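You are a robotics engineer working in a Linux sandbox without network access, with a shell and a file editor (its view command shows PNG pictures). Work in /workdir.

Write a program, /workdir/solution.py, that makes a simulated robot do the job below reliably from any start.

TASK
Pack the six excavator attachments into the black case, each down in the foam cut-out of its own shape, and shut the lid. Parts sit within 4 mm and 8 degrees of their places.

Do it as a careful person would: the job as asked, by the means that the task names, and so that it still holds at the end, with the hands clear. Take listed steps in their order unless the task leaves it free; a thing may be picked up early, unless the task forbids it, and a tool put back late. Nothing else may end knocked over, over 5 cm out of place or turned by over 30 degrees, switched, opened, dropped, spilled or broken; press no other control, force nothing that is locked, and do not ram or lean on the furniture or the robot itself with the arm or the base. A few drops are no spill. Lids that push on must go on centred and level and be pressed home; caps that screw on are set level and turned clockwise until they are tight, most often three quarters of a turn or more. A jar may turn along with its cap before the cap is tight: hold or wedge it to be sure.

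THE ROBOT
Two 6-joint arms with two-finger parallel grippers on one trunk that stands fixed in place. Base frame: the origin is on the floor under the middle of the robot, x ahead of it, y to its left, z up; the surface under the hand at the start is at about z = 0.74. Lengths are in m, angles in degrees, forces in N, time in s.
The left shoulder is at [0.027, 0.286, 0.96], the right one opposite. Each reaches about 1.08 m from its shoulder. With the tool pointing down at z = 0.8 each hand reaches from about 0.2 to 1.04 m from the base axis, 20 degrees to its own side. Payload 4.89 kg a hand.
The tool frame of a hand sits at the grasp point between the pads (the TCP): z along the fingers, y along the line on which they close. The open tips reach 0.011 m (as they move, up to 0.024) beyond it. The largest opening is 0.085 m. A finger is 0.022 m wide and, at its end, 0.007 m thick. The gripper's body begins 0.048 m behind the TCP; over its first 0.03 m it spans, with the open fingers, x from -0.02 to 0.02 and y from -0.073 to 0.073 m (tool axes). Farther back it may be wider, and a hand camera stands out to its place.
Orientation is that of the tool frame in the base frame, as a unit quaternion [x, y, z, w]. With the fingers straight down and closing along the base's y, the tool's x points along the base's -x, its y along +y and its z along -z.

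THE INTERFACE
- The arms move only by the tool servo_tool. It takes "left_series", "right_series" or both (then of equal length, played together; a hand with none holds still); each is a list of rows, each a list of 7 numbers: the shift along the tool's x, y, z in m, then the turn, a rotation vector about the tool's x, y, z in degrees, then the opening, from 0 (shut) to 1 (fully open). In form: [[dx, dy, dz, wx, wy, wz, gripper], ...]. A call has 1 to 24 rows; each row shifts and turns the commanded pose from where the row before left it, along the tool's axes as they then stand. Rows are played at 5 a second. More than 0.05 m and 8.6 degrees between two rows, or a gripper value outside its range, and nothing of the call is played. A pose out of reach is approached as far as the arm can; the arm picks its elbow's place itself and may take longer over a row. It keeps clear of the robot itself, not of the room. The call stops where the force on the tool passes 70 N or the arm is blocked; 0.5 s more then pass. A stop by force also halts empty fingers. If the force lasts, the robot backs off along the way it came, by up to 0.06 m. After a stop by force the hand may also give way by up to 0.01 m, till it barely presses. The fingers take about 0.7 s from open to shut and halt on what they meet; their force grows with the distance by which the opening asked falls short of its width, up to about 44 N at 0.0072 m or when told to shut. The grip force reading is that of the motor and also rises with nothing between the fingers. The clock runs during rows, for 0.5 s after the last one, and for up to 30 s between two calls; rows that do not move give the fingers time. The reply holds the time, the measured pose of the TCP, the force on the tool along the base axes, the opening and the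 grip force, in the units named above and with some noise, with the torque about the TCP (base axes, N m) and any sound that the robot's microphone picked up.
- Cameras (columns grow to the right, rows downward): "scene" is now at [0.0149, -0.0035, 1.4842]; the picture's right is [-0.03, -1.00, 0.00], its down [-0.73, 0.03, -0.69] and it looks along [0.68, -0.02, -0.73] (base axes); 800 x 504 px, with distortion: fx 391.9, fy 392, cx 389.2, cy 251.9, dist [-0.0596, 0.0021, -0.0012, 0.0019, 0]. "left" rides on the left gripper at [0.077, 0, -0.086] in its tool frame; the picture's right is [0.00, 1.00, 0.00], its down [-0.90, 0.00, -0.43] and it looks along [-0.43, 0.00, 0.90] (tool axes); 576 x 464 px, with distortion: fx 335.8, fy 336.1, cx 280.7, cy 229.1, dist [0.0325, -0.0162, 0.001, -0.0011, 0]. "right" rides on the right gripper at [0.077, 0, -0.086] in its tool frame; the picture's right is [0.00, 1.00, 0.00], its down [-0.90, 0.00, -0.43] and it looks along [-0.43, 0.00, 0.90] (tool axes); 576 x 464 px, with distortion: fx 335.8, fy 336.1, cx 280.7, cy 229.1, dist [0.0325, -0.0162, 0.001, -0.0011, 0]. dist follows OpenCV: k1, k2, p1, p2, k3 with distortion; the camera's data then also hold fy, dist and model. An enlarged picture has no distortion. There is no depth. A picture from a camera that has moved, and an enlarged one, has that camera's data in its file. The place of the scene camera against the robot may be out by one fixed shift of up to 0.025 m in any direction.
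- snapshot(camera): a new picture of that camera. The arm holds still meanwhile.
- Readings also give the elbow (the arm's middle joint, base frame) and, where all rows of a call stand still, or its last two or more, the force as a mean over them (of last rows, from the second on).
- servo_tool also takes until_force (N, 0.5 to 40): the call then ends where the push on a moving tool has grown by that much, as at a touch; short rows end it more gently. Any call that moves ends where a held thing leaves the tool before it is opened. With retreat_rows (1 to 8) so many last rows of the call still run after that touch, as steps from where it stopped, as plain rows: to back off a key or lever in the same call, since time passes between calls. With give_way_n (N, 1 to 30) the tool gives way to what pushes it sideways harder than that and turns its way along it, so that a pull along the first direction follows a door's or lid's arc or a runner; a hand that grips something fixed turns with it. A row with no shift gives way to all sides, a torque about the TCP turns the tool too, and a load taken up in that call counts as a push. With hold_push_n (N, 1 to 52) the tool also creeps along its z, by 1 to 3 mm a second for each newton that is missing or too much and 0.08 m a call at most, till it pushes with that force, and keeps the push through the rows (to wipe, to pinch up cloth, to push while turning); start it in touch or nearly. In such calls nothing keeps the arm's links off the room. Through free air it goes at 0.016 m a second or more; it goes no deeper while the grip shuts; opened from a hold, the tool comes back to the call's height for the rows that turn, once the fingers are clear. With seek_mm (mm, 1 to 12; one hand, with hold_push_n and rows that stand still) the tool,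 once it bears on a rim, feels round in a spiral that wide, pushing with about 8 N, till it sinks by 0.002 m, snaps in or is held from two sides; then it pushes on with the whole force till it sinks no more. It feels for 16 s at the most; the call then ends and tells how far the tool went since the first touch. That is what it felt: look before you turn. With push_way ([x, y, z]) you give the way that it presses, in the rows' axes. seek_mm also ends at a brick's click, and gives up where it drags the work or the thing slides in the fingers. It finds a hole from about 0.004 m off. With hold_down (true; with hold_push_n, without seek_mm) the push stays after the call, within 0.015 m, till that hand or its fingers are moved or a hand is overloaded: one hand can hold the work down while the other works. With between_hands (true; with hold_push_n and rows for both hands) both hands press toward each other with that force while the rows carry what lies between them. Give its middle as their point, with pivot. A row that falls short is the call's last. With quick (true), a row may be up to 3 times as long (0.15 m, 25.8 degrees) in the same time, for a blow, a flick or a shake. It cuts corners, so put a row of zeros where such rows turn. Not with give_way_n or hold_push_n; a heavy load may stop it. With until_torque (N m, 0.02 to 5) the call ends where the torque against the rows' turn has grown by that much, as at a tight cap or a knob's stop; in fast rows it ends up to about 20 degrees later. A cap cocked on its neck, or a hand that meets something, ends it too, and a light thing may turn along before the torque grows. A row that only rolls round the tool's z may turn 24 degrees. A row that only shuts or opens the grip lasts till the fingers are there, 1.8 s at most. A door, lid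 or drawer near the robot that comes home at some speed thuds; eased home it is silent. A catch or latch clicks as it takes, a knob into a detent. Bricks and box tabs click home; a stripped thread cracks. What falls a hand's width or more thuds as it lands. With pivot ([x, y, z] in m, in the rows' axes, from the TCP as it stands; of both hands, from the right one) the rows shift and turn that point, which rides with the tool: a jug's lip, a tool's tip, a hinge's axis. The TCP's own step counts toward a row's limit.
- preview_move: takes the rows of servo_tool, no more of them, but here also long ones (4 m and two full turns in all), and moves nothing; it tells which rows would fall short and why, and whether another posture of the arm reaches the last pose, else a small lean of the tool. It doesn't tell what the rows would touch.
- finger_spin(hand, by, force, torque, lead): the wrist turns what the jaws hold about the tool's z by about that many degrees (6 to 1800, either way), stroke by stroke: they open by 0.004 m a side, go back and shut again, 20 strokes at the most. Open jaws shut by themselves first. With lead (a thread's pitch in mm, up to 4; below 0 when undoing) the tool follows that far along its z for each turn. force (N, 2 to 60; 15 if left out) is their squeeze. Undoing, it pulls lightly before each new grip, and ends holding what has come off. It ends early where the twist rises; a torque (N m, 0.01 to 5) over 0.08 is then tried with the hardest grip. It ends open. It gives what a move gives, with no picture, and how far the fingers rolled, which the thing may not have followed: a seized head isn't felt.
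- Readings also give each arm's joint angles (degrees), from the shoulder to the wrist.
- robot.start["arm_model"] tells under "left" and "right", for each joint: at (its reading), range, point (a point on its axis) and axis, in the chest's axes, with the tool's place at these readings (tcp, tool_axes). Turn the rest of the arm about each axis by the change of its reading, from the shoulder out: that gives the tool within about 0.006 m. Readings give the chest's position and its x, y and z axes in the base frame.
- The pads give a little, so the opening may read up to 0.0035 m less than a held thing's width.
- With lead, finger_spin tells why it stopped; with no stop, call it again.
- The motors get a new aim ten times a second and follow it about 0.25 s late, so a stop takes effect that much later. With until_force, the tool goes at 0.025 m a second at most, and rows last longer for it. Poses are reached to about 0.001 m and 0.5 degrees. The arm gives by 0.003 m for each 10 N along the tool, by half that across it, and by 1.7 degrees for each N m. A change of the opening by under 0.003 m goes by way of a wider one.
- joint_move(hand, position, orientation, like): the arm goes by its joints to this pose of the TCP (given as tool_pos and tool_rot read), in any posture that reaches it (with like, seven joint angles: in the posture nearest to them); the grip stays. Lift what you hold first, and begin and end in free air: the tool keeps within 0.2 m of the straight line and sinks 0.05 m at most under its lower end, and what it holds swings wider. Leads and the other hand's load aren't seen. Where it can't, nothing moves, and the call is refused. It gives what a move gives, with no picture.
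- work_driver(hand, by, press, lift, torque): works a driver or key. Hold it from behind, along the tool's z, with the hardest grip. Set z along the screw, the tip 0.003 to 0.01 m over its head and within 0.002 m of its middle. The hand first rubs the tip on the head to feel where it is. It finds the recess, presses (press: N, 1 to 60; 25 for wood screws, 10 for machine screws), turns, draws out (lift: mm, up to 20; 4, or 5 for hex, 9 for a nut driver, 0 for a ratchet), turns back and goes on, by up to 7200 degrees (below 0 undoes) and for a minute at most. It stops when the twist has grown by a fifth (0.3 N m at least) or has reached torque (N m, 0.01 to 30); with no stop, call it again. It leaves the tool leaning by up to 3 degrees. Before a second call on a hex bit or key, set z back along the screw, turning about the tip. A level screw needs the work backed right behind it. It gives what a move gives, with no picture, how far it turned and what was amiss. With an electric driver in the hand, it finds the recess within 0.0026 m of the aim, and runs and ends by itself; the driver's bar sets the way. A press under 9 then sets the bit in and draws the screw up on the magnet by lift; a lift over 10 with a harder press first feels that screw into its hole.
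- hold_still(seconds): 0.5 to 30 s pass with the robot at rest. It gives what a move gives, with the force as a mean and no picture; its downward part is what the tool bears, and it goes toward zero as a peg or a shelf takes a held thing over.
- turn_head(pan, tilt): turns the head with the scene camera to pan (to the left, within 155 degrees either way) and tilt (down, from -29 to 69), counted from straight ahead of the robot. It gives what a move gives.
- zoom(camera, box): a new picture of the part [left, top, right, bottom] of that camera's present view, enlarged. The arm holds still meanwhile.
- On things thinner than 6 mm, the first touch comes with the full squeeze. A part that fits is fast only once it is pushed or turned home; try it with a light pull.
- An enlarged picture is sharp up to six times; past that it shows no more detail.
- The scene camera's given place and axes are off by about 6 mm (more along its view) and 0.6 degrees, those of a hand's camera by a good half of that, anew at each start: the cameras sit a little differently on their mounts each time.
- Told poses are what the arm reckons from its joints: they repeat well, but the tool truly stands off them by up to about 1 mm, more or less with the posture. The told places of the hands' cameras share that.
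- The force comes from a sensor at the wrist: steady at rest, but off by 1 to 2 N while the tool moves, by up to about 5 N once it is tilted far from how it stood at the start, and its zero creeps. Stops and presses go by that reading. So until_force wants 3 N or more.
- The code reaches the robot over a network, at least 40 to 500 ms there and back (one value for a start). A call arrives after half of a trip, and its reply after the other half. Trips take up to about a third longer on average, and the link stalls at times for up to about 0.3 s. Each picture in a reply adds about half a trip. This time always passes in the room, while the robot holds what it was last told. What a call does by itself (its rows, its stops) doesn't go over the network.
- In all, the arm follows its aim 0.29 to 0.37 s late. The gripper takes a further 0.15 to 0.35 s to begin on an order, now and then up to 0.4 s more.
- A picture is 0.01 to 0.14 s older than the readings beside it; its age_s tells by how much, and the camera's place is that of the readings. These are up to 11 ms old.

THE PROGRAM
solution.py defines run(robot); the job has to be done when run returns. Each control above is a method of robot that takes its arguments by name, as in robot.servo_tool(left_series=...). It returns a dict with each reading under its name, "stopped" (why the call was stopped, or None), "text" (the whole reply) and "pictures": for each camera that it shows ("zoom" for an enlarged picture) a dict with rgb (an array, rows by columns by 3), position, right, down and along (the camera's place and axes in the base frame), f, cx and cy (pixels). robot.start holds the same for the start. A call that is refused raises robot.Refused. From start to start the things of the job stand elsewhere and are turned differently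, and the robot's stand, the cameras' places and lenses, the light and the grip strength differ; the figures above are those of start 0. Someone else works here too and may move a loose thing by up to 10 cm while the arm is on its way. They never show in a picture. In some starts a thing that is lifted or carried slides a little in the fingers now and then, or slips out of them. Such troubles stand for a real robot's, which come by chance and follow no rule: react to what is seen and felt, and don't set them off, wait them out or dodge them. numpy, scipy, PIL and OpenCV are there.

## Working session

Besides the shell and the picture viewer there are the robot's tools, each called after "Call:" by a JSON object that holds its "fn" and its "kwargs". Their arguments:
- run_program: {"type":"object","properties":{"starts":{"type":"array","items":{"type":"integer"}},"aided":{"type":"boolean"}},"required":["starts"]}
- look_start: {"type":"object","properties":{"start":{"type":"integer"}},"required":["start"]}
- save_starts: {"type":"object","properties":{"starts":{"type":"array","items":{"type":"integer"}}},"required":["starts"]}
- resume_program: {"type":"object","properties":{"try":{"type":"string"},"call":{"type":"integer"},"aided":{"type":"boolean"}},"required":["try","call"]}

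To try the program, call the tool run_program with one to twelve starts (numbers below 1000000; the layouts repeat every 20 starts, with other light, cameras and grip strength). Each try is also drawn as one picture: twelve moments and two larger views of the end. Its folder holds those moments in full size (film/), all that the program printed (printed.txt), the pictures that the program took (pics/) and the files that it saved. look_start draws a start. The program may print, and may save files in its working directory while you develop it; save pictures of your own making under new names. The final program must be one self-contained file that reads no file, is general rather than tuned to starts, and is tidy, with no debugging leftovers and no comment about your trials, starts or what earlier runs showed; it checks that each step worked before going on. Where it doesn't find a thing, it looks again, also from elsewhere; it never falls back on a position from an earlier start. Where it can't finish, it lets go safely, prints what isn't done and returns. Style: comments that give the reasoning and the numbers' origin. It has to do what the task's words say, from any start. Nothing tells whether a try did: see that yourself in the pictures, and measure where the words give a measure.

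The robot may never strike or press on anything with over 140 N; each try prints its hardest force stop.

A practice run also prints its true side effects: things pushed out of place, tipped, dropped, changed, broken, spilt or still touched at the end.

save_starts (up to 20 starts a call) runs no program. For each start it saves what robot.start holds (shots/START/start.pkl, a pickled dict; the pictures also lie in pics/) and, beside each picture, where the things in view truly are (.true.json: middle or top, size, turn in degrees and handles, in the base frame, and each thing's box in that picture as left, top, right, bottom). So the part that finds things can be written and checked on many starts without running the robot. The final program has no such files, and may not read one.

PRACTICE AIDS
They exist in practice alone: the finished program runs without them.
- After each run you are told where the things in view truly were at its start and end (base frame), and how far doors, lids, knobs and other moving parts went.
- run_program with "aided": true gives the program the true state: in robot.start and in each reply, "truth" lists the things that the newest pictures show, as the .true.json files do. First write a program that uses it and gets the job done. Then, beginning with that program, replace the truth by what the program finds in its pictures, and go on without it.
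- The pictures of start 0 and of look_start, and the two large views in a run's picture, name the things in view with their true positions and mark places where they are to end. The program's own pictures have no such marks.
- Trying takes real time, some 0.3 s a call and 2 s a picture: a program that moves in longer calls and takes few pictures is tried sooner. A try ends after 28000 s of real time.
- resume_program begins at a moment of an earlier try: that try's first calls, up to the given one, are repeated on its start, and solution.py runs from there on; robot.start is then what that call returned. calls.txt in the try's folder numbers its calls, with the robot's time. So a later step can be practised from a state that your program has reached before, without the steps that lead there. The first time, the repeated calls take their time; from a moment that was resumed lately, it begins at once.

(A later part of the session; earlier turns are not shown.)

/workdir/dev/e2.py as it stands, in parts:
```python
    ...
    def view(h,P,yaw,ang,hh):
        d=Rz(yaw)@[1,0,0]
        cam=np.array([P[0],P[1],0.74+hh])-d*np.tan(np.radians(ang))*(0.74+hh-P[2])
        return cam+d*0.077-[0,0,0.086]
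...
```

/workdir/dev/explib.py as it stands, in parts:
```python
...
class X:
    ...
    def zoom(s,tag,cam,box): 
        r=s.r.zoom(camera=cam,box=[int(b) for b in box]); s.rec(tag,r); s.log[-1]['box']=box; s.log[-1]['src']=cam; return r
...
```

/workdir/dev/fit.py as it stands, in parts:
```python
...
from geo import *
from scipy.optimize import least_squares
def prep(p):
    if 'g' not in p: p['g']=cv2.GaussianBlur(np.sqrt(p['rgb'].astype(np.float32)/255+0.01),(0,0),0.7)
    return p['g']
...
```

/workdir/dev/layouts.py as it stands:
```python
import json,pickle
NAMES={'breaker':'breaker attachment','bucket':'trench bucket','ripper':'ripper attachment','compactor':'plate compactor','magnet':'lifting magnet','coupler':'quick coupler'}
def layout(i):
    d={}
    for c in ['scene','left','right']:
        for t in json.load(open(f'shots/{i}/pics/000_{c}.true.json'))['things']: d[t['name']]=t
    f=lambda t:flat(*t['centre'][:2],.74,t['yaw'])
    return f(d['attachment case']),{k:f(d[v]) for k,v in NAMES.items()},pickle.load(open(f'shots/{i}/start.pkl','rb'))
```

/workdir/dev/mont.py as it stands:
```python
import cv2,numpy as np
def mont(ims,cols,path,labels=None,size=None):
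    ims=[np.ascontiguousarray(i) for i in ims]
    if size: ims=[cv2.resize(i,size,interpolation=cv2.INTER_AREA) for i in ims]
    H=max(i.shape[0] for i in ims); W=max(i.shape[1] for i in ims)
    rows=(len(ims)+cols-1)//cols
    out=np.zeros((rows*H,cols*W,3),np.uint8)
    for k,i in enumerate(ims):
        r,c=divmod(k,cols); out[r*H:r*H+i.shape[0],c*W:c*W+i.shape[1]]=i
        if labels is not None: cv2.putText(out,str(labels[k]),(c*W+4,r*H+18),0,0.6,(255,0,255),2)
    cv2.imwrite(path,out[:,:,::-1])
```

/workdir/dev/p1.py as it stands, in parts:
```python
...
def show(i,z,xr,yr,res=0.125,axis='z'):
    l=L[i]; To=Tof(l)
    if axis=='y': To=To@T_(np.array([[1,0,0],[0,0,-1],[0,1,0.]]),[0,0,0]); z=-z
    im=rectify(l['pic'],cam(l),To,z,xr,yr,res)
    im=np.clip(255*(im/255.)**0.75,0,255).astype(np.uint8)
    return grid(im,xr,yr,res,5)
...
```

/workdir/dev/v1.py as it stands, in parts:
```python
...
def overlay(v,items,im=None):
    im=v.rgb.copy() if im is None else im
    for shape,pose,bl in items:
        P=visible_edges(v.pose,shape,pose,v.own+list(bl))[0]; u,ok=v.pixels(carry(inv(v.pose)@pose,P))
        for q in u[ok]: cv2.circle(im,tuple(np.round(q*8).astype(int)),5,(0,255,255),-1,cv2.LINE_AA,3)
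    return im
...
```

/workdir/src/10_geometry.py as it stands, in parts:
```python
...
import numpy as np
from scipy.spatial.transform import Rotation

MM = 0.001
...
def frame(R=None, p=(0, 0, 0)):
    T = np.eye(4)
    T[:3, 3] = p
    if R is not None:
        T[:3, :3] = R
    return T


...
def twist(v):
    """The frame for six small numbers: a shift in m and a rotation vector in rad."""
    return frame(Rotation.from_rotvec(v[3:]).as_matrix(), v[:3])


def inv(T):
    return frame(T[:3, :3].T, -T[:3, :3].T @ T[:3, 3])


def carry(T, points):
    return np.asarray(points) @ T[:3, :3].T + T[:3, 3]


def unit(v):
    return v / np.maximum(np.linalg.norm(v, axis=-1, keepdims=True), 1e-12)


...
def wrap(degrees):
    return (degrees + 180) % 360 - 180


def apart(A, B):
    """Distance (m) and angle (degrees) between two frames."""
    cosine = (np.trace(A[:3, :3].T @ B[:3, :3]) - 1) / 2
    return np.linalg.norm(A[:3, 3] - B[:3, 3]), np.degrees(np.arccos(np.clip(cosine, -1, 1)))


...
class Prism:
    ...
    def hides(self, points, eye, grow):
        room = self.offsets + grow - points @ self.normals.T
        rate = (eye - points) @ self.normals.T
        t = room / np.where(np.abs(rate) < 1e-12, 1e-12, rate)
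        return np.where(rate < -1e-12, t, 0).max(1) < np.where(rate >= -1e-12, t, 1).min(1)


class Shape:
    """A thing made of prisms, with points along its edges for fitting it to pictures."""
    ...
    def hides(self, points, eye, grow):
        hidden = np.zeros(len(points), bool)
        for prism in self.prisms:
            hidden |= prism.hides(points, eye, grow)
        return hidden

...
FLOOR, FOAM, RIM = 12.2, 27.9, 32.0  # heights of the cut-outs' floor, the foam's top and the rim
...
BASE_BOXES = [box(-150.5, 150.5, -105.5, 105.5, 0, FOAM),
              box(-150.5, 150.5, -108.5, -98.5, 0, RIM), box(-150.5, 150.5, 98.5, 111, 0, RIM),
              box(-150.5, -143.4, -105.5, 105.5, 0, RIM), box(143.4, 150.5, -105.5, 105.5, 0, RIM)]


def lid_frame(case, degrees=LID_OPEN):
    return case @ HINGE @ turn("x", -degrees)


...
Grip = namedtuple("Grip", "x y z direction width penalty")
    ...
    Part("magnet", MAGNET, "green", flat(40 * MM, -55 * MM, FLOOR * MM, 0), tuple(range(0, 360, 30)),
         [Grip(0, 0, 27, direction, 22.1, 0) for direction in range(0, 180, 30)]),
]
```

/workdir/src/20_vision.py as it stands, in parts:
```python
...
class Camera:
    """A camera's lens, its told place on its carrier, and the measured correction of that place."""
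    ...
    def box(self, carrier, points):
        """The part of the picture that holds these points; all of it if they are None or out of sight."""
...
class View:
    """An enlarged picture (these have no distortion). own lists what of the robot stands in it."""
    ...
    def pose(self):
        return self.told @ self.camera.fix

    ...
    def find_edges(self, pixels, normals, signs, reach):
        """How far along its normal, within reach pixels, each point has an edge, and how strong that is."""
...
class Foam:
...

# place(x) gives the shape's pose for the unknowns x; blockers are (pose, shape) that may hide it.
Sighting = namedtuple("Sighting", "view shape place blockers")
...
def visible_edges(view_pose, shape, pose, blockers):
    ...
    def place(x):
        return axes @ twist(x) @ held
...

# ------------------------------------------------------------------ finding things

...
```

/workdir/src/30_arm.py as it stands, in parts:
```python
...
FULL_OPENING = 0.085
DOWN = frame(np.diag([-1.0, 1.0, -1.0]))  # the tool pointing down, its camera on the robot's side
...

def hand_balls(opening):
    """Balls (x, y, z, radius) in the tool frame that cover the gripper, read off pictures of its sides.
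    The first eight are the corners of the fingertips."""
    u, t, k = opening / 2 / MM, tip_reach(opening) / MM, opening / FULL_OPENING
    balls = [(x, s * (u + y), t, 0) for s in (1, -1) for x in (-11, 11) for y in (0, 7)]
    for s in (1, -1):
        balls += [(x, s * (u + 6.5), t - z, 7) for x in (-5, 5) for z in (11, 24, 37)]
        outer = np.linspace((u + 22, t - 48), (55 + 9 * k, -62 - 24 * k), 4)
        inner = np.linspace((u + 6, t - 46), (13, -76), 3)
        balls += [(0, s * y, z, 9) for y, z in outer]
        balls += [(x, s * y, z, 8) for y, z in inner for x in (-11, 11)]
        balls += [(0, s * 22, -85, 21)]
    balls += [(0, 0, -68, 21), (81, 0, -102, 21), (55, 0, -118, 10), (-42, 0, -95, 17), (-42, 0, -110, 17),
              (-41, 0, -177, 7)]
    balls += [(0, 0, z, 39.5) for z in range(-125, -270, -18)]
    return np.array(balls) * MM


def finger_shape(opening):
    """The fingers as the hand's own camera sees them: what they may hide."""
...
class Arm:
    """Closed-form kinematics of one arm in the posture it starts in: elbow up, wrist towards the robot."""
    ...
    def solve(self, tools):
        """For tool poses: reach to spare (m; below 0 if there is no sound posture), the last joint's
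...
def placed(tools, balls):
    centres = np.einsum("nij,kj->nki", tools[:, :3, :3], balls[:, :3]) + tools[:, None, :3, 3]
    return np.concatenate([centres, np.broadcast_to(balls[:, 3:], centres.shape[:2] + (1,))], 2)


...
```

```bash
cd /workdir && python3 - <<'E'
import pickle
L=pickle.load(open('runs/004_start6/log.pkl','rb'))
print([(l['tag'],l['read'].get('left_opening')) for l in L[:9]])
E
python3 - <<'E'
import re
p='/workdir/src/20_vision.py'
s=open(p).read()
a=s.index("# place(x) gives the shape's pose"); b=s.index("# ------------------------------------------------------------------ finding things")
s=s[:a]+'''def visible_edges(eye, shape, pose, blockers):
    """The shape's edges that blockers, a list of (pose, shape), leave in sight."""
    edges = shape.edges(carry(inv(pose), eye))
    free = np.ones(len(edges[0]), bool)
    for where, blocker in blockers:
        free[free] = ~blocker.hides(carry(inv(where) @ pose, edges[0][free]), carry(inv(where), eye), 1.5 * MM)
    return [column[free] for column in edges]


def spread(mm, degrees):
    return np.r_[np.resize(mm, 3) * MM, np.radians(np.resize(degrees, 3))]


# support: the share of its edges in sight that the picture bears out (0.6 to 0.9 where a thing is, under
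# 0.45 where it is not); seen: how many edge points are in sight.
Fit = namedtuple("Fit", "pose support seen")


def fit(view, shape, guess, freedom, reach, blockers=(), axes=None):
    """Lays a shape's edges on a picture's. It may move by about freedom along and about axes (its own
    if None). The search for edges narrows from reach to 1 mm."""
    axes = guess if axes is None else axes
    to_camera, held, x = inv(view.pose) @ axes, inv(axes) @ guess, np.zeros(6)
    for width in np.r_[np.geomspace(reach, 1 * MM, 1 + int(2.5 * np.log2(reach / MM))), 1 * MM]:
        edges = visible_edges(view.pose[:3, 3], shape, axes @ twist(x) @ held, view.own + list(blockers))
        T = to_camera @ twist(x) @ held
        pixels, shown = view.pixels(carry(T, edges[0]))
        if shown.sum() < 10:
            return Fit(guess, 0.0, 0)
        points, ways, weights, signs, pixels = (column[shown] for column in (*edges, pixels))
        normals = unit(view.pixels(carry(T, points + 1e-4 * ways))[0] - pixels)[:, ::-1] * (-1, 1)
        pixel = np.median(carry(T, points)[:, 2]) / view.f  # a pixel's size at the shape
        offsets, strengths = view.find_edges(pixels, normals, signs, max(2.5, width / pixel))
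        slopes = np.array([((view.pixels(carry(to_camera @ twist(x + dx) @ held, points))[0] - pixels) * normals).sum(1)
                           for dx in np.eye(6) * 1e-6]).T * pixel / 1e-6
        dx = np.zeros(6)
        for _ in range(4):
            # Neighbouring points err alike, so each counts as good to 0.5 mm only; far misses fade out.
            misses = slopes @ dx - offsets * pixel
            w = weights * strengths / (1 + (misses / max(0.45 * width, pixel)) ** 2) ** 2 / max(0.5 * MM, pixel) ** 2
            dx = np.linalg.solve((slopes.T * w) @ slopes + np.diag(freedom ** -2.0),
                                 slopes.T @ (w * offsets * pixel) - x / freedom ** 2)
        x = x + dx
    borne = weights * strengths * (np.abs(misses) < max(0.6 * MM, pixel))
    return Fit(axes @ twist(x) @ held, borne.sum() / max(weights.sum(), 30), len(points))


'''+s[b:]
open(p,'w').write(s)
p='/workdir/dev/v1.py'
s=open(p).read().replace('visible_edges(v.pose,','visible_edges(v.pose[:3,3],'); open(p,'w').write(s)
p='/workdir/src/10_geometry.py'
s=open(p).read()
s=s.replace("[Grip(0, 0, 27, direction, 22.1, 0) for direction in range(0, 180, 30)]),","[Grip(0, 0, 27, 0, 22.1, 0)]),")
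s=s.replace("from scipy.spatial.transform import Rotation","from scipy.optimize import least_squares\nfrom scipy.sparse.csgraph import dijkstra\nfrom scipy.spatial.transform import Rotation")
s=s.replace('''def inv(T):''','''def untwist(T):
    return np.r_[T[:3, 3], Rotation.from_matrix(T[:3, :3]).as_rotvec()]


def inv(T):''')
s=s.replace('''def lid_frame(''','''BASE = Shape(BASE_BOXES, 1.0)


def lid_frame(''').replace("0, RIM)]\n\n\nBASE =","0, RIM)]\nBASE =")
open(p,'w').write(s)
E
cat > src/40_motion.py <<'E'


# ------------------------------------------------------------------ moving

class Setback(Exception):
    """A step did not work out. It can be tried again from what the cameras then show."""


def to_chart(tool, near_yaw):
    """A tool pose as place, yaw (the one nearest near_yaw) and lean. On straight lines in these six
    numbers a thing that is held level stays level."""
    turned = Rotation.from_matrix((tool @ DOWN)[:3, :3])
    yaw = near_yaw + wrap(2 * np.degrees(np.arctan2(*turned.as_quat()[2:])) - near_yaw)
    return np.r_[tool[:3, 3], yaw, np.degrees((Rotation.from_euler("z", -yaw, degrees=True) * turned).as_rotvec()[:2])]


def from_chart(q):
    zero = np.zeros(len(q))
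    turned = (Rotation.from_rotvec(np.radians(np.c_[zero, zero, q[:, 3]]))
              * Rotation.from_rotvec(np.radians(np.c_[q[:, 4:], zero])))
    tools = np.tile(np.eye(4), (len(q), 1, 1))
    tools[:, :3, :3], tools[:, :3, 3] = turned.as_matrix(), q[:, :3]
    return tools @ DOWN


def chart_line(a, b, step, degrees):
    count = max(np.linalg.norm((b - a)[:3]) / step, (abs(b[3] - a[3]) + np.linalg.norm((b - a)[4:])) / degrees)
    return np.linspace(a, b, 2 + int(count))


class Space:
    """The room that one hand has, with its fingers at some opening and perhaps a load: (pose in the tool, shape)."""

    def __init__(self, arm, obstacles, opening, load=None):
        self.arm, self.obstacles, self.balls = arm, obstacles, hand_balls(opening)
        if load is not None:
            points = carry(load[0], load[1].points[::12])
            self.balls = np.r_[self.balls, np.c_[points, np.zeros(len(points))]]

    def room(self, tools, finger_bonus=0.0):
        """The least gap at each tool pose, or -1 where the arm cannot take it."""
        tools = np.reshape(tools, (-1, 4, 4))
        spare, _, links = self.arm.solve(tools)
        gaps = self.obstacles.room(np.concatenate([placed(tools, self.balls), links], 1), 0.06)
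        gaps[:, :FINGER_BALLS] += finger_bonus
        return np.where(spare > 3 * MM, gaps.min(1), -1.0)

    def chart(self, tool):
        """The last joint does not turn full circle, so the yaw is counted the way that it turns."""
        return to_chart(tool, -self.arm.solve(tool[None])[1][0])

    def route(self, start, goal, margin):
        """Corners, in the chart, of a short and low way that keeps margin off everything; None if there is none.
        Near ends that have less room it keeps as much as they have."""
        ends = np.array([self.chart(start), self.chart(goal)])
        end_room = np.maximum(self.room([start, goal]), 0) - 1.5 * MM

        def clear(q):
            away = np.linalg.norm(q[:, None, :3] - ends[:, :3], axis=2)
            return self.room(from_chart(q)) >= np.minimum(margin, (end_room + 0.12 * away).min(1))
        nodes = list(ends)
        for tool, q in zip((start, goal), ends):
            nodes += [q + (0, 0, up, 0, 0, 0) for up in (0.015, 0.03, 0.05, 0.08, 0.15, 0.25, 0.32)]
            nodes += [np.r_[q[:3] - back * tool[:3, 2], q[3:]] for back in (0.04, 0.1, 0.2, 0.3)]
            low = max(ends[:, 2].min(), self.obstacles.table_z + 0.06)
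            heights = (low, low + 0.03, self.obstacles.table_z + 0.34)
            nodes += [np.r_[x, y, z, q[3:]] for x in np.arange(0.4, 1.01, 0.1) for y in np.arange(-0.45, 0.46, 0.1)
                      for z in heights]
        nodes = np.array(nodes)
        nodes = nodes[np.r_[True, True, clear(nodes[2:])]]
        d = np.abs(nodes[:, None] - nodes)
        # Height costs extra, since what slips out falls that far; each corner costs as much as 4 cm.
        cost = np.linalg.norm(d[..., :3], axis=2) + 0.7 * d[..., 2] + 0.04
        checked = set()
        for _ in range(1500):
            before = dijkstra(cost, indices=0, return_predecessors=True)[1]
            if before[1] < 0:
                break
            path = [1]
            while path[0]:
                path.insert(0, before[path[0]])
            for i, j in zip(path, path[1:]):
                if (i, j) not in checked:
                    if not clear(chart_line(nodes[i], nodes[j], 0.012, 5)[1:]).all():
                        cost[i, j] = cost[j, i] = np.inf
                        break
                    checked.add((i, j))
            else:
                return nodes[path]
        return None


class Hand:
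    def __init__(self, robot, name):
        self.robot, self.name = robot, name
        self.side = 1 if name == "left" else -1
        self.arm = Arm(robot.start["arm_model"][name], np.array(robot.start["chest position"]))
        self.read(robot.start)
        self.aim, self.asked = self.pose, min(self.opening, FULL_OPENING)
        self.camera = Camera(name, robot.start["pictures"][name], self.pose)

    def read(self, reply):
        self.pose = frame(Rotation.from_quat(reply[self.name + "_tool_rot"]).as_matrix(), reply[self.name + "_tool_pos"])
        self.opening = reply[self.name + "_opening"]

    def play(self, tools, openings=None, **options):
        """One row for each tool pose, and one more to come to rest. Tells whether it got to the last."""
        openings = [self.asked] * len(tools) if openings is None else list(openings)
        steps = list(zip([*tools, tools[-1]], [*openings, openings[-1]]))
        for first in range(0, len(steps), 24):
            rows = []
            for tool, self.asked in steps[first:first + 24]:
                step = untwist(inv(self.aim) @ tool)
                rows.append([*step[:3].tolist(), *np.degrees(step[3:]).tolist(), min(1.0, self.asked / FULL_OPENING)])
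                self.aim = tool
            reply = self.robot.servo_tool(**{self.name + "_series": rows}, **options)
            self.read(reply)
            # Rows count from the last aim, which the arm meets to 1 mm and 0.5 degrees. After a stop
            # they count from where it stands.
            distance, angle = apart(self.pose, self.aim)
            if reply["stopped"] or distance > 1.3 * MM or angle > 0.7:
                self.aim = self.pose
            if reply["stopped"] or distance > 6 * MM or angle > 3:
                return False
        return True

    def move(self, tool, step=0.04, **options):
        """A short, straight move."""
        start = to_chart(self.aim, 0)
        return self.play(from_chart(chart_line(start, to_chart(tool, start[3]), step, 8)[1:]), **options)

    def travel(self, goal, space, margin=0.02, step=0.04):
        corners = space.route(self.aim, goal, margin)
        if corners is None:
            raise Setback(f"the {self.name} hand has no free way")
        for a, b in zip(corners, corners[1:]):
            if not self.play(from_chart(chart_line(a, b, step, 8)[1:])):
                raise Setback(f"the {self.name} hand was stopped on its way")

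    def fingers(self, opening):
        """Opens or shuts, and gives the fingers time: they start late by up to 0.75 s."""
        self.play([self.aim] * 3, [opening] * 3)

    def look(self, points=None):
        picture = self.robot.zoom(camera=self.name, box=self.camera.box(self.pose, points))["pictures"]["zoom"]
        return View(picture, self.camera, [(self.pose, finger_shape(self.opening))])

    def boxes(self):
        """The hand, wrist and forearm as obstacles for the other hand."""
        links = self.arm.solve(self.pose[None])[2][0]
        groups = [placed(self.pose[None], hand_balls(self.opening))[0]] + np.array_split(links, 8)
        bounds = [np.c_[(g[:, :3] - g[:, 3:]).min(0), (g[:, :3] + g[:, 3:]).max(0)] / MM for g in groups]
        return [box(*b.ravel()) for b in bounds]
E
python3 - <<'E'
p='/workdir/src/30_arm.py'
s=open(p).read()
s=s.replace('''def hand_balls(opening):
    """Balls (x, y, z, radius) in the tool frame that cover the gripper, read off pictures of its sides.
    The first eight are the corners of the fingertips."""''','''FINGER_BALLS = 20  # so many of the hand's balls, the first, are the fingers themselves


def hand_balls(opening):
    """Balls (x, y, z, radius) in the tool frame that cover the gripper, read off pictures of its sides."""''')
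s=s.replace('''    for s in (1, -1):
        balls += [(x, s * (u + 6.5), t - z, 7) for x in (-5, 5) for z in (11, 24, 37)]
        outer''','''    balls += [(x, s * (u + 6.5), t - z, 7) for s in (1, -1) for x in (-5, 5) for z in (11, 24, 37)]
    for s in (1, -1):
        outer''')
open(p,'w').write(s)
E
sed -n 1,40p src/30_arm.py; python3 dev/v1.py | head -4; python3 -c "
import json
for i in range(20):
    d={}
    for c in ['scene','left','right']:
        for t in json.load(open(f'shots/{i}/pics/000_{c}.true.json'))['things']: d[t['name']]=t
    if i in (2,9): print(json.dumps([v for k,v in d.items()])[:2500])
" | head -1
```

```text
[('grip', 0.0851), ('own', 0.0851), ('grip', 0.0512), ('own', 0.0512), ('grip', 0.0304), ('own', 0.0304), ('grip', 0.0), ('own', 0.0), ('grip', 0.034)]


# ------------------------------------------------------------------ the arms and their room

FULL_OPENING = 0.085
DOWN = frame(np.diag([-1.0, 1.0, -1.0]))  # the tool pointing down, its camera on the robot's side


def tip_reach(opening):
    """How far the fingertips pass the TCP: the 57 mm links swing them from 24 mm (shut) to 11 mm (open)."""
    return 0.0243 - 0.057 + np.sqrt(0.057 ** 2 - (opening / 2 - 0.006) ** 2)


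FINGER_BALLS = 20  # so many of the hand's balls, the first, are the fingers themselves


def hand_balls(opening):
    """Balls (x, y, z, radius) in the tool frame that cover the gripper, read off pictures of its sides."""
    u, t, k = opening / 2 / MM, tip_reach(opening) / MM, opening / FULL_OPENING
    balls = [(x, s * (u + y), t, 0) for s in (1, -1) for x in (-11, 11) for y in (0, 7)]
    balls += [(x, s * (u + 6.5), t - z, 7) for s in (1, -1) for x in (-5, 5) for z in (11, 24, 37)]
    for s in (1, -1):
        outer = np.linspace((u + 22, t - 48), (55 + 9 * k, -62 - 24 * k), 4)
        inner = np.linspace((u + 6, t - 46), (13, -76), 3)
        balls += [(0, s * y, z, 9) for y, z in outer]
        balls += [(x, s * y, z, 8) for y, z in inner for x in (-11, 11)]
        balls += [(0, s * 22, -85, 21)]
    balls += [(0, 0, -68, 21), (81, 0, -102, 21), (55, 0, -118, 10), (-42, 0, -95, 17), (-42, 0, -110, 17),
              (-41, 0, -177, 7)]
    balls += [(0, 0, z, 39.5) for z in range(-125, -270, -18)]
    return np.array(balls) * MM


def finger_shape(opening):
    """The fingers as the hand's own camera sees them: what they may hide."""
    u, t = opening / 2 / MM, tip_reach(opening) / MM
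    prisms = [box(-21, 21, -45, 45, -100, -47)]
    for s in (1, -1):
        prisms += [box(-11.2, 11.2, s * u, s * (u + 13), t - 42, t),
                   Prism("x", -20, 20, [(s * (u - 3), t - 40), (s * (u + 30), t - 38), (s * 75, -90), (s * 5, -75)])]
20 s sup 0.75 n 1395 d [29 -5 -9] 0.1                 l sup 0.26 n  934 d [  3 -30  -8] -179.7           r sup 0.88 n 1120 d [1 0 0] -0.2                   0.3
21 s sup 0.22 n 1547 d [  0   7 -20] -178.8           l sup 0.34 n  310 d [ 75 -35  18] -151.7           r sup 0.89 n 1000 d [-4 -4 -5] 0.6                 0.3
22 s sup 0.82 n 1349 d [ 1 17 14] 0.1                 l sup 0.81 n 1218 d [ 1 -2 -8] 0.2                 r sup 0.26 n  492 d [-31 -61  23] 0.3              0.3
23 s sup 0.86 n 1549 d [10 -5 13] -0.6                l sup 0.84 n 1608 d [ 4  0 -4] -0.1                r sup 0.79 n 1487 d [-3  3 -6] -0.2                0.3
[{"name": "attachment case", "centre": [0.761, -0.056, 0.756], "size": [0.3, 0.21, 0.032], "yaw": 171.0, "tilt": 0, "foot_top_z": [0.74, 0.772]}, {"name": "breaker attachment", "centre": [0.594, 0.173, 0.756], "size": [0.14, 0.044, 0.032], "yaw": -63.0, "tilt": 0, "foot_top_z": [0.74, 0.772]}, {"name": "trench bucket", "centre": [0.766, -0.291, 0.757], "size": [0.089, 0.058, 0.034], "yaw": -126.0, "tilt": 0, "foot_top_z": [0.74, 0.774], "box": [406, 208, 458, 279]}, {"name": "ripper attachment", "centre": [0.552, -0.269, 0.756], "size": [0.094, 0.05, 0.033], "yaw": -163.0, "tilt": 0, "foot_top_z": [0.74, 0.773], "box": [450, 11, 506, 121]}, {"name": "plate compactor", "centre": [0.638, -0.402, 0.763], "size": [0.074, 0.046, 0.046], "yaw": 35.0, "tilt": 0, "foot_top_z": [0.74, 0.786], "box": [312, 111, 376, 182]}, {"name": "lifting magnet", "centre": [0.532, 0.331, 0.762], "size": [0.054, 0.054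, 0.044], "yaw": 0.0, "tilt": 0, "foot_top_z": [0.74, 0.784]}, {"name": "quick coupler", "centre": [0.716, 0.197, 0.756], "size": [0.058, 0.042, 0.032], "yaw": 134.0, "tilt": 0, "foot_top_z": [0.74, 0.772]}, {"name": "attachment case lid", "centre": [0.737, -0.21, 0.874], "handles": [[0.737, -0.21, 0.988]], "moves": "turns", "axis": [0.99, -0.16, 0.0], "pivot": [0.744, -0.163, 0.772], "now": 100.0, "shut_open": [0.0, 100.0], "box": [459, 108, 579, 409]}, {"name": "cross screwdriver", "centre": [0.76, 0.564, 0.841], "size": [0.032, 0.028, 0.19], "yaw": -90.0, "tilt": 1, "foot_top_z": [0.746, 0.936]}]
```

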